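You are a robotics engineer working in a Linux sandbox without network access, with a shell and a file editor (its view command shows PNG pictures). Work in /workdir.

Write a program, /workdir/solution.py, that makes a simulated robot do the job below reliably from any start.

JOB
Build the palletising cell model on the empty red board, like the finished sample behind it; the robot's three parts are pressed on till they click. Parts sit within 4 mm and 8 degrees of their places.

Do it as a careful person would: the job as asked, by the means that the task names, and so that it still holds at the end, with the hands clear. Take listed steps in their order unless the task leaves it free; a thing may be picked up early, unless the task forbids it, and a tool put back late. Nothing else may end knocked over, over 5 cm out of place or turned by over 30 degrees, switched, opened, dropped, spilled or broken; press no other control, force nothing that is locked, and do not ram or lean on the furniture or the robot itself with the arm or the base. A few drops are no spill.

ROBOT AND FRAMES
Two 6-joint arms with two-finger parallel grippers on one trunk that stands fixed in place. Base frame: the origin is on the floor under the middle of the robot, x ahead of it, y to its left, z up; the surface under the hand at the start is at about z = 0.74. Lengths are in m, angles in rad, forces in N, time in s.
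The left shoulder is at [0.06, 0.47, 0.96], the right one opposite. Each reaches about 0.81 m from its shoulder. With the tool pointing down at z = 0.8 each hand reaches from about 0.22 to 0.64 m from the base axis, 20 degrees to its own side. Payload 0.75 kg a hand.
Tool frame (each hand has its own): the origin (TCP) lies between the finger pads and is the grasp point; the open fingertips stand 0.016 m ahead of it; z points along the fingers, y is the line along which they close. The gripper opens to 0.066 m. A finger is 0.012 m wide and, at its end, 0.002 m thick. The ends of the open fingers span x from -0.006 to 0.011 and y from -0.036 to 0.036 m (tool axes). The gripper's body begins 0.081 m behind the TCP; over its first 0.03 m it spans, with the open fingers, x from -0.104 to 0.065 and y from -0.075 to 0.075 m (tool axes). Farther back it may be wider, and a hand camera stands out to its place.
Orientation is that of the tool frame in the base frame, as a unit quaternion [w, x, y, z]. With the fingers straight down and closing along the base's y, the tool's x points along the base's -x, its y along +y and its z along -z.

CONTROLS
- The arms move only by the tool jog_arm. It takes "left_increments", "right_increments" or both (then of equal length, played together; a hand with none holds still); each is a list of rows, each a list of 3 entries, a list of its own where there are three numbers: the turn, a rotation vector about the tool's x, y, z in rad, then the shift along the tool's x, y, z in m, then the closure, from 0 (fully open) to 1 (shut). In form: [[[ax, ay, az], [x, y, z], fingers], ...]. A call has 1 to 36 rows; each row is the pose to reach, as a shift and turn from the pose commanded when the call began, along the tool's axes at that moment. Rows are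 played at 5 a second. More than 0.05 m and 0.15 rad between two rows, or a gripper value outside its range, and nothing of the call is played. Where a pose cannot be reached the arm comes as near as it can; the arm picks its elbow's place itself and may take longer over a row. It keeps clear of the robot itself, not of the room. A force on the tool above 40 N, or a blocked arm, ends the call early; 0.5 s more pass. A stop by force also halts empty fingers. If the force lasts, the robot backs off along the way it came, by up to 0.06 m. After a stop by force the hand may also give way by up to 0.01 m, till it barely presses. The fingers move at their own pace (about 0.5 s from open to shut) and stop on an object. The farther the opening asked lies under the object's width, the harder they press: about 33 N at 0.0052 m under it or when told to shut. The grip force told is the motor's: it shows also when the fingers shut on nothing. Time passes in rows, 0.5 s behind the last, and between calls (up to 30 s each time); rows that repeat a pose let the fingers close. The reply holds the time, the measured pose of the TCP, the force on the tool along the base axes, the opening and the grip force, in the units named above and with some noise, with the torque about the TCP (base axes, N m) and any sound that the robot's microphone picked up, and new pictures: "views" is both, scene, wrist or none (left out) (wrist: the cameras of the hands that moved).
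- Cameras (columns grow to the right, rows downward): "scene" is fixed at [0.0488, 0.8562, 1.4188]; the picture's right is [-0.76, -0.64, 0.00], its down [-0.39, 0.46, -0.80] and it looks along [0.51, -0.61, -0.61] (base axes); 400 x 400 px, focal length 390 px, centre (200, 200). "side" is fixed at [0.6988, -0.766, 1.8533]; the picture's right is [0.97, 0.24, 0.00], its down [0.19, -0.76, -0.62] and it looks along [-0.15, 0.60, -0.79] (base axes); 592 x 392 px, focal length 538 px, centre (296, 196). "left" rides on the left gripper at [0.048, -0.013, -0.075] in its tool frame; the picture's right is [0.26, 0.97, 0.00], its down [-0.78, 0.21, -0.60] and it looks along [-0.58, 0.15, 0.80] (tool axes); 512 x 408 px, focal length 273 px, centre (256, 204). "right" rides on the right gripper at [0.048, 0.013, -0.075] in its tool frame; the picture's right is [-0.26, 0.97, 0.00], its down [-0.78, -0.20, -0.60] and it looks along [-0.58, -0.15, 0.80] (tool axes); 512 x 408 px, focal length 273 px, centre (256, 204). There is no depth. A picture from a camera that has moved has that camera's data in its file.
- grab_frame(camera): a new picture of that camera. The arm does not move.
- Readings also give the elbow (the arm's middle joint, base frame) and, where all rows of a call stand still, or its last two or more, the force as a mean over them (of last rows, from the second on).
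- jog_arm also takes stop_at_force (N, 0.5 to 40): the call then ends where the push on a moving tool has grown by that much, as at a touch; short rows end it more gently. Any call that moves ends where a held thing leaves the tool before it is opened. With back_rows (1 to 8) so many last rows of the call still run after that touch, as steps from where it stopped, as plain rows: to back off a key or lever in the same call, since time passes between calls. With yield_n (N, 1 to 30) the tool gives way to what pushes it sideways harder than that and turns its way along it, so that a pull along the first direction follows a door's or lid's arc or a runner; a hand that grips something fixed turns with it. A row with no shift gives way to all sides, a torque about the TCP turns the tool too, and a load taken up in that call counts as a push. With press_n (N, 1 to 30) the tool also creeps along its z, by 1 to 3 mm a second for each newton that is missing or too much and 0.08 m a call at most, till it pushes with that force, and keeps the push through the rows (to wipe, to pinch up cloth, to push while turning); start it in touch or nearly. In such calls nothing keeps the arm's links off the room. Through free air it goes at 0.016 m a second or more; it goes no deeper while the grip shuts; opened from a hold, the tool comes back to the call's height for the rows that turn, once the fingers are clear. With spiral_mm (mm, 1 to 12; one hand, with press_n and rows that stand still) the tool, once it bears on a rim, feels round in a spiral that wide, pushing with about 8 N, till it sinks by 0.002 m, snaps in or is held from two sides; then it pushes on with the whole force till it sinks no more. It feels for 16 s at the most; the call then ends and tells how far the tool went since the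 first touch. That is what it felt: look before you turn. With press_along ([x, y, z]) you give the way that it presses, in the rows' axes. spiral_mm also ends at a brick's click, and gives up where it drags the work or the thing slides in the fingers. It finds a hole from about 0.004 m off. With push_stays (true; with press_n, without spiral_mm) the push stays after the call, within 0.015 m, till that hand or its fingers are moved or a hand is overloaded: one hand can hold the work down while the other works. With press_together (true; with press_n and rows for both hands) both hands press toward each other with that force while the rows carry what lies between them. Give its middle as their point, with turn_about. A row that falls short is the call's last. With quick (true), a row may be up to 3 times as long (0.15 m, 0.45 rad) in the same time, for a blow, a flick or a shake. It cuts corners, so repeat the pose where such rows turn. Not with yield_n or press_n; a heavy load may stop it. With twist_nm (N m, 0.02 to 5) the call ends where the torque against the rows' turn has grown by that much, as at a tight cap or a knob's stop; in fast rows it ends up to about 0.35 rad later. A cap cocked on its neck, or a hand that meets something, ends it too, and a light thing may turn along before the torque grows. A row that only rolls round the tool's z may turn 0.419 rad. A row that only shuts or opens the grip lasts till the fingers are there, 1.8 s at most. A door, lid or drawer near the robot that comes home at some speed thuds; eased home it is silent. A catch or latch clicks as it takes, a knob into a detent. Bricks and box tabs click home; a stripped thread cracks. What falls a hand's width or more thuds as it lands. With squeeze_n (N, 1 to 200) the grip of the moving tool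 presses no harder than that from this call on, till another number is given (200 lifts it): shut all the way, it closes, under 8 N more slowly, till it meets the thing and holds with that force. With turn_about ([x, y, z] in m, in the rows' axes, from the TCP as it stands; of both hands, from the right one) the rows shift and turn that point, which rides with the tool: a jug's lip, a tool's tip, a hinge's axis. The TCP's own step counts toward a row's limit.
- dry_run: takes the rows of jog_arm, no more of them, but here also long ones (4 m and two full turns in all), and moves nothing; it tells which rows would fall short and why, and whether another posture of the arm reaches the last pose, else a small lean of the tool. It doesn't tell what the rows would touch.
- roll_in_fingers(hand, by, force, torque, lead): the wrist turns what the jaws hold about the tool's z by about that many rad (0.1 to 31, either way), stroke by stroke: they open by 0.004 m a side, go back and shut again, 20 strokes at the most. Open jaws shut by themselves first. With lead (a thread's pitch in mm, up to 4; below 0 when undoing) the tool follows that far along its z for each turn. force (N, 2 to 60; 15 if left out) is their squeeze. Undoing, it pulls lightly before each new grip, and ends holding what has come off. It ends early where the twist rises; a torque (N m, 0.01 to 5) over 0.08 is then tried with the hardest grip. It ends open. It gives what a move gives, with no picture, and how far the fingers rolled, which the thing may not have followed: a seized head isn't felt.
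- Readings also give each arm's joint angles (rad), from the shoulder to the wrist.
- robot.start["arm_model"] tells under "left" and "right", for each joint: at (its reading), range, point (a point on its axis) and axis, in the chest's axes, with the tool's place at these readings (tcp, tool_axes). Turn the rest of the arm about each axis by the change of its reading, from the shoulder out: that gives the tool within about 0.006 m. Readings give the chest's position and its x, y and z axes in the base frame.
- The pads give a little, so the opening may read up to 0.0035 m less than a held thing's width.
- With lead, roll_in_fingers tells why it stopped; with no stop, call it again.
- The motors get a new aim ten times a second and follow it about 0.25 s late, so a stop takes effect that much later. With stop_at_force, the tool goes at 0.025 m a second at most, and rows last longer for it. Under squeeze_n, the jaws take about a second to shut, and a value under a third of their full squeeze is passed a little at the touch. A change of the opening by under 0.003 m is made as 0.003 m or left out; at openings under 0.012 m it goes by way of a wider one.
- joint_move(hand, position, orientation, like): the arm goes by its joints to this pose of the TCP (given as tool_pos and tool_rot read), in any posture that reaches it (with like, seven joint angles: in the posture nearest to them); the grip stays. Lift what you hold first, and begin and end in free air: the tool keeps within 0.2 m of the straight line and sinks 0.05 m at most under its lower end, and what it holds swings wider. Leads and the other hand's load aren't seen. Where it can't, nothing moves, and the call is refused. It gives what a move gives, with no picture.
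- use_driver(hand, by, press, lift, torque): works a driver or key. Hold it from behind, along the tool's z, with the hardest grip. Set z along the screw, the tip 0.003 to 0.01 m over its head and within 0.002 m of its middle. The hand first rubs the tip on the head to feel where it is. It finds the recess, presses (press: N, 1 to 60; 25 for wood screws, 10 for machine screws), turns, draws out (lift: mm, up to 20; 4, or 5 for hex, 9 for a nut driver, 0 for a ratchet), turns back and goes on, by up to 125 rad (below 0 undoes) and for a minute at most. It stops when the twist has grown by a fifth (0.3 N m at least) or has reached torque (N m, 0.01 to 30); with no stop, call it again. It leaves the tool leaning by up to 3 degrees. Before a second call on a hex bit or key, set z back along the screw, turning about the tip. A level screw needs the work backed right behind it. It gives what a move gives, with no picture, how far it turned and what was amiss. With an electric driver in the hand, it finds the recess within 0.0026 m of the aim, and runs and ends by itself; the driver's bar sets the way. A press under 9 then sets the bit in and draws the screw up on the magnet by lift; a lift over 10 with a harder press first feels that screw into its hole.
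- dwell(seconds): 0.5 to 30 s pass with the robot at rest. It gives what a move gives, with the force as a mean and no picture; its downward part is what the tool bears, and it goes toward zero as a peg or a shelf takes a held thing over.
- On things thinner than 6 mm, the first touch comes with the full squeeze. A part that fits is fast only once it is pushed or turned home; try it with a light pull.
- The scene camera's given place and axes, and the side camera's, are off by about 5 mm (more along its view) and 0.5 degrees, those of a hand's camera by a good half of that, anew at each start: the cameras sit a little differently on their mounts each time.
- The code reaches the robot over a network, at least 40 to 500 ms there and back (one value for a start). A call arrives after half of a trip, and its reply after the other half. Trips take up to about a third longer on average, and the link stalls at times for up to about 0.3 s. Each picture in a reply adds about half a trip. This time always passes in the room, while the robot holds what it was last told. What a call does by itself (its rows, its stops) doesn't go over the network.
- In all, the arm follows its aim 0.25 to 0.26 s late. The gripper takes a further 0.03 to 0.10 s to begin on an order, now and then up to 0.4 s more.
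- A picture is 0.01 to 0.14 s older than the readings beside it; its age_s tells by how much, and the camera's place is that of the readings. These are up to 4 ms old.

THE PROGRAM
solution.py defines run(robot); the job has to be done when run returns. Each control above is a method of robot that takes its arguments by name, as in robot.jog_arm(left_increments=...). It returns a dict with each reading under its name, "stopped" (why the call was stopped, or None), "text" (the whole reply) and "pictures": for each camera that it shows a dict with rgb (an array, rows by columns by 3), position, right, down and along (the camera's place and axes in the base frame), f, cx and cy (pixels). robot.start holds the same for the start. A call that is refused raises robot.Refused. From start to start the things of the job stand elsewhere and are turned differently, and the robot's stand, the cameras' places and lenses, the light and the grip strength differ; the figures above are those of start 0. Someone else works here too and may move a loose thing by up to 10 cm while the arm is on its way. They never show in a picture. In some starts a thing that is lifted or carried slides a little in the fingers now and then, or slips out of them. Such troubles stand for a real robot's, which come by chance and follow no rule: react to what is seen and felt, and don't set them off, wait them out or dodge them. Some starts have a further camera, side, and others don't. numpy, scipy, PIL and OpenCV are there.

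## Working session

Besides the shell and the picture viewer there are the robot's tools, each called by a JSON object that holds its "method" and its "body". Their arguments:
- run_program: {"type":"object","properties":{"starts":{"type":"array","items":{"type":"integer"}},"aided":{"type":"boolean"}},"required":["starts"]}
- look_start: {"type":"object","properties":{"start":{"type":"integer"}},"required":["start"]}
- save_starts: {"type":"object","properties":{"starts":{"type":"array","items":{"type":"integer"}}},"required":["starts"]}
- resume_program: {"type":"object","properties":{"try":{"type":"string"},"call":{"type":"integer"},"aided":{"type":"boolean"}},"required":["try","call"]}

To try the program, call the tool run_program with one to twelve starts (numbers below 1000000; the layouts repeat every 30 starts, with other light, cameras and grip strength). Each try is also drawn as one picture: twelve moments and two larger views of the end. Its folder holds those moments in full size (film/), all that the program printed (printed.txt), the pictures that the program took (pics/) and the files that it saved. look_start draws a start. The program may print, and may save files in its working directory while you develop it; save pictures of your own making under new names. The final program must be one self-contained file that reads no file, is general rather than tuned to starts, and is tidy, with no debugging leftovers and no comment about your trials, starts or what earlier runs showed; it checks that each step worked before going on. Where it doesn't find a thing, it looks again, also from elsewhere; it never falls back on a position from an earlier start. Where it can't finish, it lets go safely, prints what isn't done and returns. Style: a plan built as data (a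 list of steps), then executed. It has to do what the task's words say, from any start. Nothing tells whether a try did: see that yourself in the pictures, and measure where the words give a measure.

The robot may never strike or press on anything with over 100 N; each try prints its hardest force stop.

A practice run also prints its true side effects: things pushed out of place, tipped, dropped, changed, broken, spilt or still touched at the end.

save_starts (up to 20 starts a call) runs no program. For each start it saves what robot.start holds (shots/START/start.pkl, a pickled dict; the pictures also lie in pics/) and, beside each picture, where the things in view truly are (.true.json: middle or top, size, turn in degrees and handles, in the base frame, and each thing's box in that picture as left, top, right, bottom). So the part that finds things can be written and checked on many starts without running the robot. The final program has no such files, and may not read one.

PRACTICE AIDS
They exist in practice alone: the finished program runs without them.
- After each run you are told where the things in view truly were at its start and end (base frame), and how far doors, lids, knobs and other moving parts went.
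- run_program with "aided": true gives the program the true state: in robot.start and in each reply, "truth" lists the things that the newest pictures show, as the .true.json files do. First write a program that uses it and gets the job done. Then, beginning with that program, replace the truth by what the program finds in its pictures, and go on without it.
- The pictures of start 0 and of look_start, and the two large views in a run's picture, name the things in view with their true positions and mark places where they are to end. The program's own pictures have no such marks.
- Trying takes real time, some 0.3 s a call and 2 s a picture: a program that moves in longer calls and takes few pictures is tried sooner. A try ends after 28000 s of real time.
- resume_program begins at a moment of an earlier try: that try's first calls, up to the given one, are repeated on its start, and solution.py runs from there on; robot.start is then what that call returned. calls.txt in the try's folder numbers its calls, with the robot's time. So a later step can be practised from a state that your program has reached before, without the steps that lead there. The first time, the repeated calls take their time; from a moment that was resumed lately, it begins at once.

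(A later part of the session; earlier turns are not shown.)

```bash
cd /workdir; cat src/g_arm.py src/h_kinds.py src/i_room.py
```

```text
# ---------------------------------------------------------------- moving an arm

SAG = np.array([0, -2.7, -1.0, -10, -5.5, -15]) * 1e-3
PLAY = np.array([2.8, 5.5, 0.5, 2.5, 3.0, 3.5]) * 1e-3
PLAY_UNDER_LOAD = np.array([0, 1.5, 1.1, 0, 0, 0]) * 1e-3
AIM_NOISE = np.array([1.3, 2.0, 3.5, 2.0, 3.0, 2.0]) * 1e-3
STIFFNESS = np.array([150, 230, 260, 45, 130, 10])
EMPTY = 0.0025
PAD = np.array([0.003, 0.0, 0.008])
WORTH_MOVING = np.array([0.5, 0.8, 1.2, 1.5, 1.5, 2.5]) * 1e-3


def joint_line(start, goal, step):
    return np.linspace(start, goal, int(np.abs(goal - start) @ [1, 1, 0.8, 0.4, 0.4, 0.3] / step) + 2)[1:]


class Arm:
    """One arm. Poses are where the tool truly is; joint play and sag are allowed for."""

    def __init__(self, robot, name, belief):
        self.robot, self.name, self.side = robot, name, SIDES[name]
        self.calibration = Calibration(belief, self.side)
        self.q, self.clicked, self.mishaps = None, False, []
        self.lag_state, self.lag_cov = np.zeros((6, 2)), np.tile(np.eye(2) * 0.003 ** 2, (6, 1, 1))
        self.read(robot.start)
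        self.closure = 1 - min(self.width / FULL_OPENING, 1.0)
        self.aim = self.q + self.lag(self.q, 0)

    def read(self, reply):
        seven = reply[self.name + "_joint angles"]
        w, x, y, z = reply[self.name + "_tool_rot"]
        self.width, self.force = reply[self.name + "_width"], np.array(reply[self.name + "_contact_force"])
        self.set_reading(pose(Rotation.from_quat([x, y, z, w]).as_matrix(), reply[self.name + "_tool_pos"]),
                         np.delete(seven, 2), 0.9e-3, 0.6e-3)

    def set_reading(self, T, q, turn_noise, joint_noise):
        weight = np.r_[[1 / turn_noise] * 3, [1 / 0.12e-3] * 3]
        chain = links(self.side, q)
        J = jacobian(chain) * weight[:, None]
        q = q + np.linalg.solve(J.T @ J + np.eye(6) / joint_noise ** 2, J.T @ (weight * twist_between(chain.tool, T)))
        travelled = 0.0 if self.q is None else np.abs(q - self.q) @ [1, 1, 1, 0.5, 0.5, 0.3]
        if travelled > 0.005:
            self.calibration.moved_by(travelled)
            self.lag_cov += np.eye(2) * 0.002 ** 2 * min(1, travelled / 0.3)
        self.q = q

    @property
    def pose(self):
        return self.calibration.tool(self.q)

    @property
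    def span(self):
        """The width of what the fingers hold, as the pads give a little."""
        return self.width + 0.0012

    def slopes(self):
        return self.calibration.slopes(self.q)

    def lag(self, q, heading):
        """How far the command has to lead each joint that moves the given way (0: rests mid-play)."""
        torque = weight_torques(links(self.side, q))
        play = PLAY + PLAY_UNDER_LOAD * np.abs(torque) + self.lag_state[:, 1]
        return SAG * torque + self.lag_state[:, 0] + heading * np.maximum(play, 0.001)

    def learn_lag(self, lead, heading):
        surprise = lead - self.lag(self.q, heading)
        for j in np.flatnonzero(heading):
            h = np.array([1, heading[j]])
            gain = self.lag_cov[j] @ h / (h @ self.lag_cov[j] @ h + AIM_NOISE[j] ** 2)
            self.lag_state[j] += gain * np.clip(surprise[j], -0.01, 0.01)
            self.lag_cov[j] += np.eye(2) * 0.0003 ** 2 - np.outer(gain, h @ self.lag_cov[j])

    def swing(self, goal):
        """Goes straight by the joints to those readings."""
        heading = np.where(np.abs(goal - self.q) > 0.05, np.sign(goal - self.q), 0)
        aim = np.clip(goal + self.lag(goal, heading), JOINT_LOW + 0.005, JOINT_HIGH - 0.005)
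        if min(self.q[4] * np.sign(aim[4]), abs(aim[4])) < 0.12:
            self.pass_straight_wrist(aim)
        self.play([aim] * 3)

    def pass_straight_wrist(self, aim):
        """Rows cannot tell which way the wrist is to bend, so this goes by joint moves as far as they are taken."""
        for q in joint_line(self.aim, aim, 0.8):
            T = links(self.side, q).tool
            x, y, z, w = Rotation.from_matrix(T[:3, :3]).as_quat().tolist()
            try:
                reply = self.robot.joint_move(hand=self.name, position=T[:3, 3].tolist(), orientation=[w, x, y, z],
                                              like=np.insert(q, 2, 0).tolist())
            except self.robot.Refused:
                self.play([q])
            else:
                self.finish_move(reply, q, True)

    def finish_move(self, reply, aim, free):
        self.read(reply)
        self.aim = self.q if "now the measured one" in reply["text"] else aim
        self.clicked |= "snap" in reply["text"]
        if self.closure == 1 and self.width < EMPTY:
            raise Trouble("there is nothing between the fingers")
        if free and reply["stopped"]:
            raise Trouble(reply["stopped"])

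    def play(self, aims, free=True):
        """Plays commanded joint angles as rows, with more rows where they lie far apart; in a free move a stop is trouble."""
        rows = []
        for a, b in zip([self.aim, *aims], aims):
            span = np.abs(b - a) @ np.linalg.norm(jacobian(links(self.side, (a + b) / 2)).reshape(2, 3, 6), axis=1).T
            rows += list(np.linspace(a, b, int(max(span / [0.14, 0.045])) + 2)[1:])
        for first in range(0, len(rows), 36):
            back, part = inv(links(self.side, self.aim).tool), rows[first:first + 36]
            steps = [back @ links(self.side, aim).tool for aim in part]
            try:
                reply = self.robot.jog_arm(**{self.name + "_increments": [
                    [rotvec(T[:3, :3]).tolist(), T[:3, 3].tolist(), self.closure] for T in steps]})
            except self.robot.Refused as refusal:
                raise Trouble(f"the robot refused a move: {refusal}") from None
            self.finish_move(reply, part[-1], free)
            if reply["stopped"]:
                break
        return reply

    def glide(self, target, step=0.012, free=True):
        """Moves the tool straight to the target, and then rests each joint in the middle of its play."""
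        start, q, aims = self.pose, self.q, []
        span = twist_between(start, target)
        count = int(min(30, 1 + max(norm(span[3:]) / step, norm(span[:3]) / 0.07)))
        shares = np.r_[np.arange(1, count) / count, 1 - 0.2 / count, 1]
        heading, anchor = np.zeros(6), self.q
        for share in shares:
            q = self.calibration.joints(blend(start, target, share), q)
            going = np.abs(q - anchor) > WORTH_MOVING
            heading, anchor = np.where(going, np.sign(q - anchor), heading), np.where(going, q, anchor)
            aims.append(q + self.lag(q, heading))
        self.play(aims + [aims[-1]] * 2 + [q + self.lag(q, 0)], free)
        if free:
            self.learn_lag(aims[-1] - self.q, heading)

    def settle(self, target, tolerance, focus=PAD, step=0.012):
        """Glides to the target and corrects till the readings agree, above all at the focus (tool frame)."""
        for _ in range(5):
            miss, turn = apply(target, focus) - apply(self.pose, focus), twist_between(self.pose, target)[:3]
            if norm(np.r_[miss * [1, 1, 0.6], 0.03 * turn]) < tolerance:
                break
            self.glide(target, step)

    def come(self, target, tolerance, focus=PAD):
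        """Gets straight above the target, and then comes down to it."""
        offset = apply(self.pose, focus) - apply(target, focus)
        if norm(offset[:2]) > 0.002 and offset[2] > 0.008:
            self.glide(shifted(target, offset[2] * Z))
        self.settle(target, tolerance, focus)

    def push(self, q, point, force):
        """Aims so far beyond the readings q that the hand, if it is held there, bears on the point with that force."""
        wrench = np.r_[np.cross(point - self.pose[:3, 3], force), force]
        aim = q + self.lag(q, 0) + jacobian(links(self.side, q)).T @ wrench / STIFFNESS
        return self.play([*np.linspace(self.aim, aim, 4)[1:], aim], False)

    def rest(self):
        self.finish_move(self.robot.dwell(seconds=0.5), self.aim, False)

    def grip(self, opening):
        closure = 1 - min(float(opening) / FULL_OPENING, 1.0)
        if closure != self.closure:
            self.closure = closure
            self.play([self.aim] * 3, False)

    def look(self):
        picture = Picture(self.robot.grab_frame(camera=self.name)["pictures"][self.name])
        self.set_reading(picture.camera @ inv(nominal_mount(self.side)), self.q, 0.3e-3, 0.01)
        return picture


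# ---------------------------------------------------------------- how each kind of part is held and where it goes

FINGER_ROOM = 0.014
FINGERTIP = np.array([(8.76, 0, 15.55), (-1.18, 0, 15.55)]) * MM


def pinch(centre, closing, width, cost=0.0, floor=None):
    """Where the pads may hold a part (mm), and how poor a hold that is.

    A floor (its normal, and how far beyond the centre it lies) keeps the fingertips from going farther.
    """
    return np.array(centre) * MM, unit(np.array(closing, float)), width * MM, cost, floor


class Kind:
    """A kind of thing: its shape, the turns that leave it the same, how it rests and how it is held."""

    def __init__(self, name, pieces, paint, spins=1, pinches=(), lying=(), look_alikes=1):
        self.name, self.paint, self.pinches = name, PAINT[paint], pinches
        self.pieces, self.shape = pieces, Shape(pieces)
        self.spins = np.array([at(yaw=360 * i / spins) for i in range(spins)])
        self.look_alikes = [at(yaw=360 * i / look_alikes) for i in range(look_alikes)]
        self.round = spins > 4
        self.first_rests = (1, 2) if name.endswith("arm") else (0,)
        self.stands = name in ("wheel", "pallet", "cabinet", "base", "upper arm")
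        self.rests = [self.rest_on(np.array(down, float)) for down in (-Z, *lying)]
        self.steady = self.rests[:self.stands] + self.rests[1:] * (name in ("cabinet", "forearm")) + self.rests[1:3] * (name == "upper arm")

    def rest_on(self, down):
        """The pose in which it lies on level ground, on the face of its hull nearest to that side."""
        faces = ConvexHull(self.shape.corners).equations
        weights = [ConvexHull(piece).volume for piece in self.shape.pieces]
        mass = np.average([piece.mean(0) for piece in self.shape.pieces], 0, weights)
        faces = faces[faces[:, :3] @ down > math.cos(20 * DEG)]
        face = faces[np.argmax(faces[:, :3] @ mass + faces[:, 3] + 0.02 * faces[:, :3] @ down)]
        return pose(turn_onto(face[:3], -Z), (0, 0, -face[3]))

    def skin(self):
        return self.shape.skin(0.004)

    def load(self):
        return self.shape.skin(0.008)

    def grasps(self):
        """Tool poses in the part's frame at which nothing but the pads touches it, with their widths and costs."""
        found = []
        for centre, closing, width, cost, floor in self.pinches:
            down = -X if abs(closing[2]) > 0.9 else unit(closing * closing[2] - Z)
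            for y, angle in itertools.product((closing, -closing)[:1 if self.round else 2], range(0, 360, 10)):
                z = rot(y * angle * DEG) @ down
                R = np.array([np.cross(y, z), y, z]).T
                tool = pose(R, centre - R @ PAD)
                if floor:
                    inward = floor[0] * np.sign(floor[0] @ z)
                    if inward @ z < 0.6:
                        continue
                    tool = shifted(tool, z * (floor[1] * MM - ((apply(tool, FINGERTIP) - centre) @ inward).max()) / (inward @ z))
                x, across_pads, behind = (FINGERTIP[0, 2] * Z - apply(inv(tool), self.skin)).T * [[-1], [1], [1]]
                beyond = np.abs(across_pads) - width / 2
                in_the_fingers_way = ((behind > 0) & (x < 0.009 + 0.2 * behind) & (x > -0.001 - 0.35 * behind)
                                      & (beyond > 0.0009) & (beyond < 0.012 + 0.35 * behind))
                if not (in_the_fingers_way | (behind > 0.0765)).any():
                    found.append((tool, width, cost))
        return found


def spokes(z, width, cost=0.0):
    return [pinch((0, 0, z), rot_z(a * DEG)[:, 0], width, cost) for a in range(0, 180, 15)]


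BEAM = (0.982, 0, 0.191)
KINDS = {kind.name: kind for kind in (
    Kind("board", BOARD, "red"),
    Kind("fence rack", FENCE_RACK, "slate", 2),
    Kind("rod rack", ROD_RACK, "slate", 2),
    Kind("wheel", WHEEL, "cheese", 24, [pinch((0, 0, 13), Y, 41), pinch((0, 0, 16), Y, 41, 0.5),
                                        pinch((8, 0, 12), Z, 24, 1.5)], [X]),
    Kind("post", POST, "black", 24, [pinch((0, 0, z), Y, 10, cost) for z, cost in (
        (95, 0.3), (88, 0), (70, 0), (50, 0), (30, 0.3), (12, 0.5))]
         + [pinch((0, 0, z), Y, 10, 1.5, (X, 3.2)) for z in (82, 55, 25)], [X]),
    Kind("beacon", BEACON, "white", 24, [pinch((0, 0, 90), Y, 15), pinch((0, 0, 78), Y, 15)] + [
        pinch((0, 0, z), Y, 12.2, 0.3) for z in (50, 32, 14)]
         + [pinch((0, 0, 82), Y, 15, 1.5, (X, 5)), pinch((0, 0, 45), Y, 12.2, 1.5, (X, 4.5))], [X]),
    Kind("pallet", PALLET, "black", 2, [pinch((0, y, z), X, 56, abs(y) / 60 + (z - 12) / 8)
                                        for y in (0, -20, 20, -38, 38) for z in (12, 15)]
         + [pinch((x, y, 7.8), Z, 16, 1.5) for x, y in ((18, 0), (0, 38))], [X, Y]),
    Kind("fence", FENCE, "yellow", 2, [pinch((x, 0, z), Y, 9, cost) for x, z, cost in (
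        (0, 75, 0), (-18, 75, 0.1), (18, 75, 0.1), (-34, 75, 0.2), (34, 75, 0.2), (-35, 55, 0.4), (35, 55, 0.4),
        (-35, 32, 0.5), (35, 32, 0.5), (-33, 9, 0.5), (33, 9, 0.5), (0, 8, 0.5))]
         + [pinch((35.6, 0, z), X, 6.8, 2.5, (Y, -1)) for z in (41, 59)] + [pinch((0, 0, 77), Z, 9.9, 3, (Y, -1))], [Y]),
    Kind("cabinet", CABINET, "grey", 1, [pinch((x, 0, z), Y, 32, abs(x) / 60) for x in (0, -14, 14) for z in (72, 45, 16)]
         + [pinch((0, 0, z), X, 50, 0.2) for z in (72, 45, 16)], [X, -X, Y, -Y, Z], 2),
    Kind("base", BASE, "black", 1, spokes(27, 39.6) + [
        pinch((0, 0, 43), axis, 16, 0.8) for axis in (X, Y)] + [
        pinch((0, 0, 9), axis, 46, 1.0) for axis in (X, Y)], [X, -X, Y, -Y], 4),
    Kind("upper arm", UPPER_ARM, "cream", 1, [
        pinch((0, 0, 40), Y, 34, 0.2), pinch((-2, 0, 66), Y, 19.6), pinch((-4, 0, 82), Y, 19.6, 0.1),
        pinch((-6, 0, 93), Y, 19.6, 0.3), pinch((-2.7, 0, 65), BEAM, 22.6, 0.2), pinch((-5.6, 0, 80), BEAM, 22.6, 0.2),
        pinch((-7.9, 0, 92), BEAM, 22.6, 0.4),
        pinch((0, 0, 6), Y, 31, 0.6)] + spokes(18.3, 38.2, 0.5)[::2], [Y, -Y, X, -X]),
    Kind("forearm", FOREARM, "cream", 1, [
        pinch((0, 0, 30.3), Y, 28.8), pinch((0, 0, 7), Y, 23.2, 0.6)] + [
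        pinch((x, 0, 40.5), Y, 15.4, x / 100) for x in (48, 70, 95)] + [
        pinch((x, 0, z), (-0.03, 0, 1), width, x / 100) for x, z, width in ((48, 40.2, 15.4), (70, 40.8, 14.4), (95, 41.5, 13.3))],
        [Y, -Y, Z]),
)}

Step = namedtuple("Step", "name kind seat depth after clicks aside", defaults=((), False, (0, 0, 0)))
BASE_HEIGHT, UPPER_ARM_HEIGHT = 36.0, 102.0
UPPER_ARM_SEAT = at(*BASE_SEAT, DECK + BASE_HEIGHT)
PLAN = (
    [Step(f"magazine wheel {i + 1}", "wheel", at(*MAGAZINE, DECK + 14 + 24 * i), 0.0, (f"magazine wheel {i}",)[:i])
       for i in range(3)]
    + [Step(f"post {i + 1}", "post", at(*seat, DECK), 0.014, ("magazine wheel 3",), aside=(*(seat - MAGAZINE) * 0.3 * MM, 0))
       for i, seat in enumerate(POST_SEATS)]
    + [Step("pallet", "pallet", at(*PALLET_SEAT, DECK), 0.005)]
    + [Step(f"pallet wheel {i + 1}", "wheel", at(*PALLET_SEAT, DECK + 16) @ at(y=y), 0.0, ("pallet",))
       for i, y in enumerate((24, -24))]
    + [Step("base", "base", at(*BASE_SEAT, DECK), 0.010, clicks=True)]
    + [Step("beacon", "beacon", at(*BEACON_SEAT, DECK), 0.014),
       Step("cabinet", "cabinet", at(*CABINET_SEAT, DECK), 0.010)]
    + [Step(f"fence {i + 1}", "fence", at(x, y, DECK, yaw), 0.010) for i, (x, y, yaw) in enumerate(FENCE_SEATS)]
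    + [Step("upper arm", "upper arm", UPPER_ARM_SEAT, 0.012, ("base",), True),
       Step("forearm", "forearm", UPPER_ARM_SEAT @ at(-9.8, 0, UPPER_ARM_HEIGHT), 0.012, ("upper arm",), True)])
KINDS["sample"] = Kind("sample", moved(BOARD[:2] + PLINTH + [
    piece for step in PLAN for piece in moved(KINDS[step.kind].pieces, step.seat)], at(z=PLINTH_HEIGHT)), "red")
RACKS = {"fence rack": [("fence", slot) for slot in FENCE_RACK_SLOTS],
         "rod rack": list(zip(("post", "post", "post", "beacon"), ROD_RACK_SLOTS))}
LOOSE = ["board", "sample", *RACKS, *["wheel"] * 5, "forearm", "upper arm", "cabinet", "pallet", "base"]


# ---------------------------------------------------------------- room for the hands

def thinned(points, spacing):
    return points[np.unique(np.round(points / spacing), axis=0, return_index=True)[1]]


def spaced(shape, spacing):
    points = shape.skin(spacing)
    return points[shape.distance(points, 0.01) > -1e-4]


BODY = Shape(HAND_BODY)
BODY_POINTS = spaced(BODY, 0.018)
FINGER = Shape(finger_pieces(0)[:2])
FINGER_POINTS = np.vstack([FINGER.corners[:4], [p for p in spaced(FINGER, 0.005) if p[2] > -0.015],
                           [p for p in spaced(FINGER, 0.009) if p[2] <= -0.015]])
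HAND_BALLS = np.array([(0, y, -0.095, 0.042) for y in (-0.05, 0, 0.05)] + [
    (-0.075, 0, -0.106, 0.045), (0.042, 0, -0.103, 0.04), (0, 0, -0.145, 0.055), (0, 0, -0.2, 0.06)])
SURROUNDINGS = Shape(painted("unknown", [box(0, 200, -950, 950, 0, 100), box(950, 1150, -950, 950, 0, 500),
                                        box(0, 1150, 800, 950, 0, 500), box(0, 1150, -950, -800, 0, 500)])), pose(p=TABLE_Z * Z)
UNSEEN = Shape(painted("unknown", [box(0, 1150, -950, 950, 0, 115), box(660, 1150, -450, 450, 0, 270)])), pose(p=TABLE_Z * Z)
MARGINS = ((0.021, 1), (0.012, 10), (0.003, 100))


def opening_for(width):
    return np.minimum(width + FINGER_ROOM, FULL_OPENING)


def finger_points(opening):
    """Points on both fingers, for one opening or many."""
    one = FINGER_POINTS + np.asarray(opening)[..., None, None] / 2 * Y
    return np.concatenate([one, one * [1, -1, 1]], -2)


def apply_all(poses, points):
    return points @ poses[..., :3, :3].swapaxes(-1, -2) + poses[..., None, :3, 3]


def arm_balls(side, tools):
    """Balls (centre and radius) that cover the hand's body and the forearm, for many tool poses."""
    hand = apply_all(tools, HAND_BALLS[:, :3])
    wrist, top = hand[..., -1, :], shoulder(side)
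    out = unit(wrist - top)
    half = np.linalg.norm(wrist - top, axis=-1, keepdims=True) / 2
    elbow = top + half * out + np.sqrt(np.maximum(FORE_LINK ** 2 - half ** 2, 0)) * unit(Z - out * out[..., 2:])
    forearm = wrist[..., None, :] + np.linspace(0.2, 1, 5)[:, None] * (elbow - wrist)[..., None, :]
    return np.concatenate([hand, forearm], -2), np.r_[HAND_BALLS[:, 3], [0.05] * 5]


def balls_apart(a, b):
    gaps = np.linalg.norm(a[0][..., :, None, :] - b[0][..., None, :, :], axis=-1) - a[1][:, None] - b[1]
    return gaps.min((-1, -2))


class Relief:
    """The heights of all that stands on the table. What is above it can be reached from straight above."""
    CELL, CORNER, CELLS = 0.0015, np.array([0.1, -0.95]), np.array([700, 1270])

    def __init__(self, scene):
        top = np.zeros(self.CELLS, np.uint16)
        pieces = [apply(T, corners) for shape, T in [SURROUNDINGS, *scene] for corners in shape.pieces]
        for corners in sorted(pieces, key=lambda corners: corners[:, 2].max()):
            outline_ = np.round((corners[:, :2] - self.CORNER)[:, ::-1] / self.CELL * 8).astype(np.int32)
            height = max(0, round((corners[:, 2].max() - TABLE_Z) * 1e4))
            cv2.fillConvexPoly(top, cv2.convexHull(outline_), height, cv2.LINE_8, 3)
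        self.grown = [top]
        for i in range(16):
            self.grown.append(cv2.dilate(self.grown[-1], cv2.getStructuringElement(1 - i % 2, (3, 3))))

    def gap(self, points, margin):
        """How far the points are above the relief, when that is grown sideways by the margin."""
        cells = np.clip(((points[..., :2] - self.CORNER) / self.CELL + 0.5).astype(int), 0, self.CELLS - 1)
        return points[..., 2] - TABLE_Z - 1e-4 * self.grown[round(margin / self.CELL)][cells[..., 0], cells[..., 1]]

    def body_gap(self, side, tools, margin):
        centres, radii = arm_balls(side, tools)
        under_forearm = self.gap(centres[..., -5:, :], 0.024) - radii[-5:]
        return np.minimum(self.gap(apply_all(tools, BODY_POINTS), margin).min(-1), under_forearm.min(-1))

    def crowding(self, side, tools, carried):
        """0 where the hand and the points it carries (fingers and load) are well clear, over 100 where they touch."""
        points = apply_all(tools, carried)
        return sum(weight * (np.minimum(self.gap(points, margin).min(-1), self.body_gap(side, tools, margin)) < margin)
                   for margin, weight in MARGINS)


def posture_costs(arm, tools, lenient=False):
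    """How awkward each tool pose is for the arm (inf: out of reach), and the joint readings for it."""
    q = arm.calibration.postures(tools)
    room = np.minimum(q - JOINT_LOW, JOINT_HIGH - q).min(-1)
    bend, pitch = q[..., 2] + arm.calibration.state[2] - ELBOW_OFFSET, np.abs(q[..., 4])
    strict = 0.0 if lenient else 1.0
    ok = (room > 0.03 + 0.05 * strict) & (bend > 0.17 + 0.11 * strict) & (pitch > 0.15 + 0.08 * strict)
    cost = (2 * np.maximum(0.25 - room, 0) + 2 * np.maximum(0.6 - bend, 0) + 2 * np.maximum(0.6 - pitch, 0)
            + 0.15 * q[..., 3] ** 2 + 0.02 * q[..., 5] ** 2 + 0.5 * (q[..., 4] < 0))
    for T in arm.mishaps:
        turned, away = (tools[..., :3, :3] * T[:3, :3]).sum((-1, -2)), np.linalg.norm(tools[..., :3, 3] - T[:3, 3], axis=-1)
        cost += 1.2 * ((turned > 1 + 2 * math.cos(25 * DEG)) & (away < 0.016))[..., None]
    cost = np.where(ok, cost, np.inf)
    best = cost.argmin(-1)
    return cost.min(-1), np.take_along_axis(q, best[..., None, None], -2)[..., 0, :]


def hold_costs(arm, tools, widths, relief, lenient=False):
    """How poor it is to take or let go of a part with the tool at each pose (inf: not possible)."""
    costs = np.full(len(tools), np.inf)
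    i = np.flatnonzero((tools[:, 2, 2] < -0.15) & (np.abs(tools[:, 2, 1]) < (0.42 if lenient else 0.3)))
    cost, q = posture_costs(arm, tools[i], lenient)
    higher = tools[i].copy()
    higher[:, 2, 3] += 0.035
    cost_higher, q_higher = posture_costs(arm, higher, True)
    ok = np.isfinite(cost + cost_higher) & (np.abs(q - q_higher).max(-1) < 0.8)
    i, cost = i[ok], cost[ok]
    ok = relief.body_gap(arm.side, tools[i], 0.009 if lenient else 0.012) > (0.003 if lenient else 0.007)
    i, cost = i[ok], cost[ok]
    points = apply_all(tools[i], np.concatenate([finger_points(opening_for(widths[i])), finger_points(widths[i])], -2))
    gap = relief.gap(points, 0.0 if lenient else 0.0015).min(-1)
    tight = 0.6 * (relief.gap(points, 0.0045).min(-1) < 0) + 0.3 * (relief.body_gap(arm.side, tools[i], 0.021) < 0.015)
    tilt, camera_low = np.arccos(np.minimum(-tools[i, 2, 2], 1)), np.maximum(-tools[i, 2, 0], 0)
    cost += tight + 200 * np.maximum(0.003 - gap, 0) + 0.9 * tilt ** 2 + camera_low + 2 * np.abs(tools[i, 2, 1])
    costs[i] = np.where(gap > (-0.002 if lenient else 0.001), cost, np.inf)
    return costs


def hands_apart(giver, giver_width, taker, taker_width):
    """The least gap between two hands on one part, while one comes and the other goes; fingers count double."""
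    T = inv(giver) @ taker
    slides = [T, shifted(T, -0.025 * T[:3, 2]), shifted(T, 0.025 * Z)]
    theirs = np.vstack([finger_points(opening_for(taker_width)), finger_points(taker_width)])
    theirs, body = (np.vstack([apply(S, points) for S in slides]) for points in (theirs, BODY_POINTS))
    tips = [fingers(round(w / MM)) for w in (giver_width, float(opening_for(giver_width)))]
    return min(BODY.distance(np.vstack([theirs, body]), 0.05).min(), tips[1].distance(body, 0.05).min(),
               2 * min(shape.distance(theirs, 0.025).min() for shape in tips))
```

```bash
cd /workdir; cat src/j_routes.py src/k_world.py
```

```text
# ---------------------------------------------------------------- routes: which hand takes a part, how, and by way of what

Hold = namedtuple("Hold", "arm tool width cost")
Route = namedtuple("Route", "cost hold then", defaults=(None,))
Put = namedtuple("Put", "pose final")
Pass = namedtuple("Pass", "giver_pose taker")
TRANSFER_COST = 2.0


@functools.lru_cache(maxsize=None)
def meeting_poses(side):
    """Poses of a hand that holds a part out to the other one."""
    return np.array([pose(rot_z((90 * side + turn) * DEG) @ rot_y((90 + dip) * DEG) @ rot_z(roll * DEG), (x, y, z))
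                     for x in (0.36, 0.44) for y in (-0.08, 0, 0.08) for z in (0.9, 0.98, 1.06)
                     for turn in range(-75, 31, 15) for turn in [turn * side] for dip in range(-15, 76, 15)
                     for roll in range(0, 360, 30)])


class Router:
    """Finds the cheapest way to bring a part to its place: directly, by way of the table, or from hand to hand."""

    def __init__(self, arms, kind, relief, goal, clicks):
        self.arms, self.kind, self.relief, self.goal, self.clicks = arms, kind, relief, goal, clicks
        self.all_holds = [Hold(arm, *grasp) for arm in arms for grasp in kind.grasps]
        self.meetings = {}

    def rate(self, holds, T, lenient=False):
        """Each hold's cost with the part at T, and the turn of the part that suits it best."""
        costs, spins = np.full((len(holds), len(self.kind.spins)), np.inf), self.kind.spins
        for arm in self.arms:
            i = [k for k, hold in enumerate(holds) if hold.arm is arm]
            if i:
                tools = T @ spins @ np.array([holds[k].tool for k in i])[:, None]
                widths = np.repeat([holds[k].width for k in i], len(spins))
                costs[i] = hold_costs(arm, tools.reshape(-1, 4, 4), widths, self.relief, lenient).reshape(len(i), -1)
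        return costs.min(1), spins[costs.argmin(1)]

    def picks(self, T, lenient=False):
        """The ways to pick the part up at T, best first."""
        costs, spins = self.rate(self.all_holds, T, lenient)
        return sorted([Hold(h.arm, spin @ h.tool, h.width, h.cost + cost)
                       for h, cost, spin in zip(self.all_holds, costs, spins) if cost < np.inf], key=lambda h: h.cost)

    def finishes(self, holds, lenient=False):
        """Routes by which these holds put the part straight in its place."""
        costs, spins = self.rate(holds, shifted(self.goal, 0.002 * Z), lenient)
        if self.clicks:
            off_axis = np.array([norm(apply(hold.tool, PAD)[:2]) for hold in holds])
            costs = np.where(off_axis < 0.012, 1.5 * costs + 80 * off_axis, np.inf)
        return sorted([Route(h.cost + cost, h, Put(self.goal @ spin, True))
                       for h, cost, spin in zip(holds, costs, spins) if cost < np.inf], key=lambda route: route.cost)

    def spots(self, rests):
        """Free and level places between the arms at which the part can be left in one of these rests."""
        places = [(x, y, TABLE_Z) for x in np.arange(0.33, 0.6, 0.015) for y in np.arange(-0.21, 0.22, 0.015)]
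        places = np.array(sorted(places, key=lambda p: math.hypot(p[0] - 0.06, abs(p[1]) + 0.47)))
        found = []
        for rest, yaw in itertools.product(rests, range(0, 1 if self.kind.round else 360 // len(self.kind.spins), 30)):
            T = at(yaw=yaw) @ rest
            T = shifted(T, -apply(T, self.kind.shape.middle) * [1, 1, 0])
            points = places[:, None] + thinned(apply(T, self.kind.load) * [1, 1, 0], 0.008)
            highest, lowest = -self.relief.gap(points, 0.009).min(1), -self.relief.gap(points, 0).max(1)
            taken = []
            for place in (places + highest[:, None] * Z)[(highest - lowest < 0.001) & (highest < DECK * MM + 0.002)]:
                if len(taken) < (12 if self.kind.round else 3) and all(norm(place - other) > 0.04 for other in taken):
                    taken.append(place)
            found += [shifted(T, place) for place in taken]
        return found

    def anywhere(self, hold):
        """A place at which this hold can leave the part for now, or None."""
        for rests in (self.kind.steady, self.kind.rests):
            costs = [(*self.rate([hold], T, True), T) for T in self.spots(rests)]
            cost, spin, T = min(costs, key=lambda option: option[0][0], default=([np.inf], None, None))
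            if cost[0] < np.inf:
                return Put(T @ spin[0], False)
        return None

    def by_table(self, holds, onward, lenient):
        best = Route(np.inf, None)
        holds, onward = varied(holds, 16), varied(onward, 16)
        for T in self.spots(self.kind.steady) if onward else ():
            second = self.rate([route.hold for route in onward], T)[0] + [route.cost for route in onward]
            if second.min() + holds[0].cost + TRANSFER_COST < best.cost:
                first, spins = self.rate(holds, T, lenient)
                first += [hold.cost for hold in holds]
                i, cost = first.argmin(), first.min() + second.min() + TRANSFER_COST
                if cost < best.cost:
                    best = Route(cost, holds[i], Put(T @ spins[i], False))
        return best

    def meeting(self, giver, taker):
        """The giver's best tool pose for a handover, and its cost."""
        if giver.arm not in self.meetings:
            poses = meeting_poses(giver.arm.side)
            costs = posture_costs(giver.arm, poses)[0] + 3 * (poses[:, 2, 3] - 0.9)
            self.meetings[giver.arm] = poses[costs < 2], costs[costs < 2]
        poses, costs = self.meetings[giver.arm]
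        theirs = poses @ (inv(giver.tool) @ taker.tool)
        their_costs, q = posture_costs(taker.arm, theirs)
        costs = costs + their_costs
        carried = np.vstack([finger_points(FULL_OPENING), apply(inv(giver.tool), self.kind.load)])
        for i in np.argsort(costs)[:min(60, np.isfinite(costs).sum())]:
            back, their_back = (T @ pose(p=-0.06 * Z) for T in (poses[i], theirs[i]))
            their_back_cost, back_q = posture_costs(taker.arm, their_back, True)
            mine, others = arm_balls(giver.arm.side, poses[i]), arm_balls(taker.arm.side, theirs[i])
            if (np.isfinite(their_back_cost + posture_costs(giver.arm, back, True)[0]) and np.abs(back_q - q[i]).max() < 1
                    and balls_apart(mine, (others[0][-6:], others[1][-6:])) > 0.03
                    and balls_apart((mine[0][-6:], mine[1][-6:]), others) > 0.03
                    and not self.relief.crowding(giver.arm.side, np.array([poses[i], back]), carried).any()
                    and not self.relief.crowding(taker.arm.side, np.array([theirs[i], their_back]),
                                                 finger_points(FULL_OPENING)).any()):
                return poses[i], costs[i]
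        return None, np.inf

    def by_air(self, holds, onward, lenient, patience=400):
        best = Route(np.inf, None)
        spins = self.kind.spins[::3 if self.kind.round else 1]
        takers = [(route.hold._replace(tool=spin @ route.hold.tool), route.cost) for route in onward for spin in spins]
        if not takers:
            return best
        a, b = np.array([hold.tool for hold in holds]), np.array([hold.tool for hold, _ in takers])
        facing = a[:, :3, 2] @ b[:, :3, 2].T
        apart = np.linalg.norm(apply_all(a, PAD[None]) - apply_all(b, PAD[None])[:, 0], axis=2)
        other = np.array([hold.arm.side for hold in holds])[:, None] != [hold.arm.side for hold, _ in takers]
        costs = np.add.outer([hold.cost for hold in holds], [cost for _, cost in takers]) + TRANSFER_COST
        costs = np.where(other & (facing < 0.4) & (apart > 0.018), costs + 0.5 * (facing + 1), np.inf)
        order = np.argsort(costs, axis=None)[:min(20000, np.isfinite(costs).sum())]
        for i, j in zip(*np.unravel_index(order, costs.shape)):
            if costs[i, j] + 0.3 > best.cost or patience <= 0:
                break
            giver, taker = holds[i], takers[j][0]
            bodies = [(apply(hold.tool, HAND_BALLS[:, :3]), HAND_BALLS[:, 3]) for hold in (giver, taker)]
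            if balls_apart(*bodies) < 0.012:
                continue
            gap, patience = hands_apart(giver.tool, giver.width, taker.tool, taker.width), patience - 1
            if gap > (0.016 if lenient else 0.022):
                T, cost = self.meeting(giver, taker)
                cost, patience = cost + costs[i, j] + 20 * max(0.04 - gap, 0), patience - 8
                if cost < best.cost:
                    best = Route(cost, giver, Pass(T, taker))
        return best

    def route(self, holds, lenient=False):
        """The best route that begins with one of these holds; its cost is inf if there is none."""
        best = (self.finishes(holds, lenient) + [Route(np.inf, None)])[0]
        if not holds or best.cost < holds[0].cost + TRANSFER_COST + 0.5:
            return best
        onward = self.finishes(self.all_holds)
        options = [best, self.by_table(holds, onward, lenient), self.by_air(holds, onward, lenient)]
        return min(options, key=lambda route: route.cost)


def varied(options, count):
    """The best few holds (or routes) for each arm that are not much alike."""
    chosen = []
    for option in options:
        hold = getattr(option, "hold", option)
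        rivals = [h for h in (getattr(o, "hold", o) for o in chosen) if h.arm is hold.arm]
        if len(rivals) < count and all(np.abs(h.tool - hold.tool)[:3].max(0) @ [1, 0, 1, 20] > 0.3 for h in rivals):
            chosen.append(option)
    return chosen


# ---------------------------------------------------------------- the things on the table, as seen

TABLE_X, TABLE_Y = (0.22, 0.95), (-0.72, 0.74)
ON_THE_LEVEL = spread([0.15 * DEG, 0.15 * DEG, 20 * DEG], [0.05, 0.05, 0.2 * MM])
AS_IT_LIES = spread([2 * DEG, 2 * DEG, 20 * DEG], [0.05, 0.05, 1 * MM])
AS_IT_FELL = spread([8 * DEG, 8 * DEG, 20 * DEG], [0.05, 0.05, 4 * MM])
LEAST_SHARE, FAIR_SHARE, SURE_SHARE = 0.55, 0.7, 0.93
Find = namedtuple("Find", "quality thing view guess cov match")


class Thing(Frame):
    def __init__(self, belief, kind, T=np.eye(4), cov=ON_THE_LEVEL, parent=None):
        super().__init__(belief, T, cov, parent)
        self.kind, self.lost, self.fallen, self.disturbed = kind, parent is None, False, False
        self.evidence, self.hunted, self.or_else = np.zeros(len(kind.look_alikes)), False, []

    @property
    def held(self):
        return isinstance(self.parent, Arm)

    @property
    def middle(self):
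        return apply(self.pose, self.kind.shape.middle)

    def slides(self):
        """Twists by about which it may slide, between the pads or on the level."""
        if self.held:
            tool = self.parent.pose
            (a, normal, b), pivot, turn, shift = tool[:3, :3].T, apply(tool, PAD), 9 * DEG, 5 * MM
        else:
            (a, b, normal), pivot, turn, shift = np.eye(3), self.middle, min(6 * DEG, 8 * MM / self.kind.shape.radius), 6 * MM
        return np.array([np.r_[normal, np.cross(pivot - self.pose[:3, 3], normal)] * turn,
                         np.r_[0, 0, 0, a] * shift, np.r_[0, 0, 0, b] * shift])

    def disturb(self, turn, shift):
        """It may have slid: by about that much, and now and then by far more."""
        slides = self.slides()
        slides *= np.array([[turn / norm(slides[0, :3])], [shift / norm(slides[1])], [shift / norm(slides[2])]])
        self.loosen(slides.T @ slides)
        self.disturbed = True

    @property
    def known(self):
        return not self.lost and getattr(self.parent, "known", True)

    @property
    def way_known(self):
        """Whether it is sure which way round it lies."""
        return len(self.evidence) == 1 or self.evidence[0] > self.evidence[1:].max() + 25


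class View(Frame):
    """A picture, with the pose that its camera had and the hands that may show in it."""

    def __init__(self, picture, camera, arms):
        super().__init__(camera.belief, camera.pose, np.zeros((6, 6)), camera)
        self.attach(None)
        self.picture, self.arm = picture, camera.parent
        picture.camera = self.local
        self.hands = [(shape, inv(self.local) @ arm.pose) for arm in arms
                      for shape in (fingers(round(arm.width / MM)), BODY)[:1 if arm is self.arm else 2]]

    def correct(self, change):
        super().correct(change)
        self.picture.camera = self.local

    def hands_shown(self):
        return [(shape, self.local @ T) for shape, T in self.hands]

    def sees(self, point, scene):
        """Whether the picture shows that point of the table well, with nothing before it."""
        pixel, depth = self.picture.project(point[None])
        return (0.02 < depth[0] < 0.55 and self.picture.inside(pixel, 60)[0]
                and self.picture.cast(pixel, scene + self.hands_shown())[0][0] > depth[0] - 0.04)

    def shows(self, thing, share):
        """Whether more than that share of the thing lies within the picture."""
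        pixels, depth = self.picture.project(apply(thing.pose, thing.kind.shape.corners))
        return ((depth > 0.02) & self.picture.inside(pixels)).mean() > share


def in_the_way(picture, shape, T, scene):
    """Those of the scene that may lie before or behind the shape in the picture."""
    def cone(shape, T):
        to = apply(T, shape.middle) - picture.camera[:3, 3]
        return unit(to), math.asin(shape.radius / norm(to)) if shape.radius < norm(to) else math.pi

    way, width = cone(shape, T)
    cones = [cone(*other) for other in scene]
    return [other for other, (w, a) in zip(scene, cones) if math.acos(min(1, w @ way)) < a + width + 0.1]


class World:
    """Takes pictures, finds the things in them and keeps their poses in step with what is seen."""

    def __init__(self, robot):
        self.belief, self.views, self.cameras = Belief(), [], {}
        self.arms = [Arm(robot, name, self.belief) for name in SIDES]
        self.things = [Thing(self.belief, KINDS[name]) for name in LOOSE]
        self.board = self.things[0]
        in_slot = spread([0.5 * DEG, 0.5 * DEG, 0.5 * DEG], [0.5 * MM, 0.5 * MM, 0.4 * MM])
        self.things += [Thing(self.belief, KINDS[name], slot, in_slot, rack)
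                        for rack in self.things for name, slot in RACKS.get(rack.kind.name, ())]

    def mount_camera(self, arm, pictures):
        mount = find_mount(arm.side, pictures)
        self.cameras[arm] = Frame(self.belief, arm.pose @ mount, spread(0.15 * DEG, 0.3 * MM), arm)

    def look(self, arm):
        self.views.append(View(arm.look(), self.cameras[arm], self.arms))
        if len(self.views) > 10:
            self.belief.remove(self.views.pop(0))
        return self.views[-1]

    def other(self, arm):
        return self.arms[arm is self.arms[0]]

    def carried(self, arm):
        """Points on the fingers and on what they hold, in the tool's frame."""
        return np.vstack([finger_points(arm.width)] + [apply(thing.local, thing.kind.load) for thing in self.riders(arm)])

    def relief(self, but=(), more=()):
        return Relief(self.scene([*but, *(thing for thing in self.things if thing.held)]) + list(more))

    def scene(self, but=()):
        return [(thing.kind.shape, thing.pose) for thing in self.things if thing.known and thing not in but]

    def riders(self, thing):
        return [other for other in self.things if other.parent is thing and not other.lost]

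    def slopes_in(self, view, thing):
        return thing.slopes() - slopes_at(view, thing.pose[:3, 3])

    def around(self, thing, view):
        return in_the_way(view.picture, thing.kind.shape, thing.pose, self.scene([thing]) + view.hands_shown())

    def match(self, thing, view, slack=spread(0.2 * DEG, 0.3 * MM), start=None):
        """Fits the thing to the picture, within what is known and the slack."""
        T, shape = thing.pose, thing.kind.shape
        cov = 2 * self.belief.doubt(self.slopes_in(view, thing)) + slack
        distance = max(norm(apply(T, shape.middle) - view.pose[:3, 3]), shape.radius)
        tilt = cov[0, 0] + cov[1, 1] + (0 if thing.kind.round else cov[2, 2])
        blur = math.sqrt(np.trace(cov[3:, 3:]) + tilt * shape.radius ** 2) * view.picture.f / distance
        around = self.around(thing, view)
        matches = [fit(view.picture, shape, T, cov, around, reach, start) for reach in (3, 6, 12, 24)
                   if reach == 3 or 1.2 * blur < reach <= max(5 * blur, 6) or reach == 24 < blur]
        return max(matches, key=lambda m: m.share - 0.005 * (lambda t: t @ np.linalg.solve(cov, t))(twist_between(T, m.pose)))

    def learn(self, thing, view, match):
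        self.belief.learn(self.slopes_in(view, thing), match.info, match.pull)
        if not thing.way_known:
            poses = [thing.pose @ turn for turn in thing.kind.look_alikes]
            thing.evidence += colour_evidence(view.picture, thing.kind.shape, poses, self.around(thing, view))
            best = thing.evidence.argmax()
            thing.turn(thing.kind.look_alikes[best])
            thing.evidence = np.roll(thing.evidence, -best)

    def sight(self, thing, view, may_slide=False):
        """Learns from the picture where the thing is. True: seen; False: not where it should be; None: hidden."""
        if not (thing.known and view.shows(thing, 0.1)):
            return None
        match = max((self.match(thing, view, start=start) for start in (None, *thing.or_else)), key=lambda m: m.share)
        if match.count < 15:
            return None
        if may_slide and match.share < (SURE_SHARE if thing.disturbed else FAIR_SHARE):
            slides = thing.slides()
            slack = slides.T @ slides + spread(0.3 * DEG, 0.3 * MM)
            slid = max((self.match(thing, view, slack, nudged(thing.pose, twist)) for twist in (np.zeros(6), *slides, *-slides)),
                       key=lambda other: other.share * min(other.count / match.count + 0.2, 1))
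            if slid.share > max(match.share + 0.08, LEAST_SHARE + 0.07):
                thing.loosen(slack)
                match = slid
        if match.share > LEAST_SHARE:
            self.learn(thing, view, match)
            thing.disturbed, thing.or_else = False, []
        return match.share > LEAST_SHARE

    def lose(self, thing, fallen=False):
        thing.attach(None)
        thing.lost, thing.fallen = True, thing.fallen or fallen

    def whole(self, thing):
        """The thing's shape with all that rides on it."""
        riders = [piece for rider in self.riders(thing) for piece in moved(rider.kind.pieces, rider.local)]
        return Shape(thing.kind.pieces + riders) if riders else thing.kind.shape

    def leads(self, view, thing, shape):
        """Patches in the picture that may be this thing, with a measure of how promising they are."""
        picture, found = view.picture, []
        paint = PAINT["yellow"] if PAINT["yellow"] in shape.paint and shape.radius < 0.15 else thing.kind.paint
        for patch in view.backdrop.blobs(paint):
            place = picture.on_level(patch.mean(0)[None], TABLE_Z + 0.01)[0]
            scale = norm(place - picture.camera[:3, 3]) / picture.f
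            area = len(patch) * scale ** 2 / shape.radius ** 2
            margin = shape.radius + shape.high.max()
            if (0.04 < area < 6 and scale < 0.003 and TABLE_X[0] - 0.03 < place[0] < TABLE_X[1] + margin
                    and TABLE_Y[0] < place[1] < TABLE_Y[1]):
                rim = cv2.dilate(cv2.fillPoly(np.zeros_like(view.backdrop.paints), [cv2.convexHull(patch)], 1), np.ones((11, 11)))
                cut = (rim * view.backdrop.covered).any() or not picture.inside(patch, 3).all()
                found.append((min(area, 0.8) / scale * (0.4 if cut else 1), patch))
        return found

    def examine(self, view, thing, shape, patch):
        """The best fit of the lost thing to a patch of the picture."""
        picture, kind = view.picture, thing.kind
        pixel, others = patch.mean(0)[None], self.scene() + view.hands_shown()
        on_deck = self.board.known and (np.abs(apply(inv(self.board.pose), picture.on_level(
            pixel, TABLE_Z + 0.025))[0, :2]) < self.board.kind.shape.high[0, :2]).all()
        level = TABLE_Z + (DECK * MM if on_deck else 0)
        rests = kind.rests if thing.fallen else [kind.rests[i] for i in kind.first_rests]
        guesses = []
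        for rest in rests:
            upright = rest[2, 2] > 0.9
            for yaw in range(0, (1 if kind.round else 360 // len(kind.spins)) if upright and shape is kind.shape else 360, 10):
                T = pose(rot_z(yaw * DEG), level * Z) @ rest
                middle = apply(T, shape.middle)
                guesses.append(shifted(T, picture.on_level(pixel, middle[2])[0] - middle))
        size = shape.radius * picture.f / norm(apply(guesses[0], shape.middle) - picture.camera[:3, 3])
        shrink = 4 if size > 110 else 2 if size > 45 else 1
        backdrop = view.backdrop if shrink == 1 else Backdrop(picture, others, shrink)
        reach = max(0.6 * size, np.abs(patch - pixel).max() - 0.5 * size)
        tried, best = [], Find(0, thing, view, None, None, None)
        scored = backdrop.slide(shape, guesses, int(reach / shrink) + 2)
        for score, _, T in scored:
            if len(tried) == 3 or score < 0.75 * scored[0][0] or score <= 0:
                break
            if any(norm(twist_between(T, U)[:3]) < 25 * DEG for U in tried):
                continue
            tried += [T]
            T = backdrop.slide(shape, [T @ pose(rot(T[2, :3] * a * DEG)) for a in (-4, 0, 4)], 6)[0][2]
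            cov = AS_IT_FELL if thing.fallen else ON_THE_LEVEL if T[2, 2] > 0.999 else AS_IT_LIES
            seen = cov + self.belief.doubt(slopes_at(view, T[:3, 3]))
            match = fit(picture, shape, T, seen, in_the_way(picture, shape, T, others), 24 if shrink > 2 else 12)
            colours = (backdrop.slide(shape, [match.pose], 1) + [(0, 0)])[0][1]
            quality = match.share * math.sqrt(max(colours, 0)) * match.count / (match.count + 3)
            if quality > best.quality and self.has_room(thing, shape, match.pose):
                best = Find(quality, thing, view, T, cov, match)
        return best

    def has_room(self, thing, shape, T):
        """Whether the thing would lie on the table there, and not inside another."""
        x, y, _ = apply(T, shape.middle)
        points = apply(T, (shape.low + shape.high) / 2)
        return (TABLE_X[0] < x < TABLE_X[1] and TABLE_Y[0] < y < TABLE_Y[1]
                and not any((other.distance(apply(inv(U), points), 0.01) < -0.004).mean() > 0.3 for other, U in self.scene()))

    def accept(self, find, views):
        thing = find.thing
        thing.put(find.guess, find.cov)
        thing.lost, thing.evidence[:] = False, 0
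        self.learn(thing, find.view, find.match)
        for view in views:
            if view is not find.view:
                self.sight(thing, view)
            view.backdrop = None

    def search(self, thing, views, least=0.33):
        """Looks for a lost thing in the pictures; tells whether it was found."""
        shape, leads, finds = self.whole(thing), [], []
        for view in views:
            view.backdrop = Backdrop(view.picture, self.scene() + view.hands_shown())
            leads += [(promise, view, patch) for promise, patch in self.leads(view, thing, shape)]
        for _, view, patch in sorted(leads, key=lambda lead: -lead[0])[:8]:
            finds.append(self.examine(view, thing, shape, patch))
            if finds[-1].quality > 0.68:
                break
        self.finds = finds
        best = max(finds, key=lambda find: find.quality, default=None)
        if best and best.quality > least:
            self.accept(best, views)
        return not thing.lost
```

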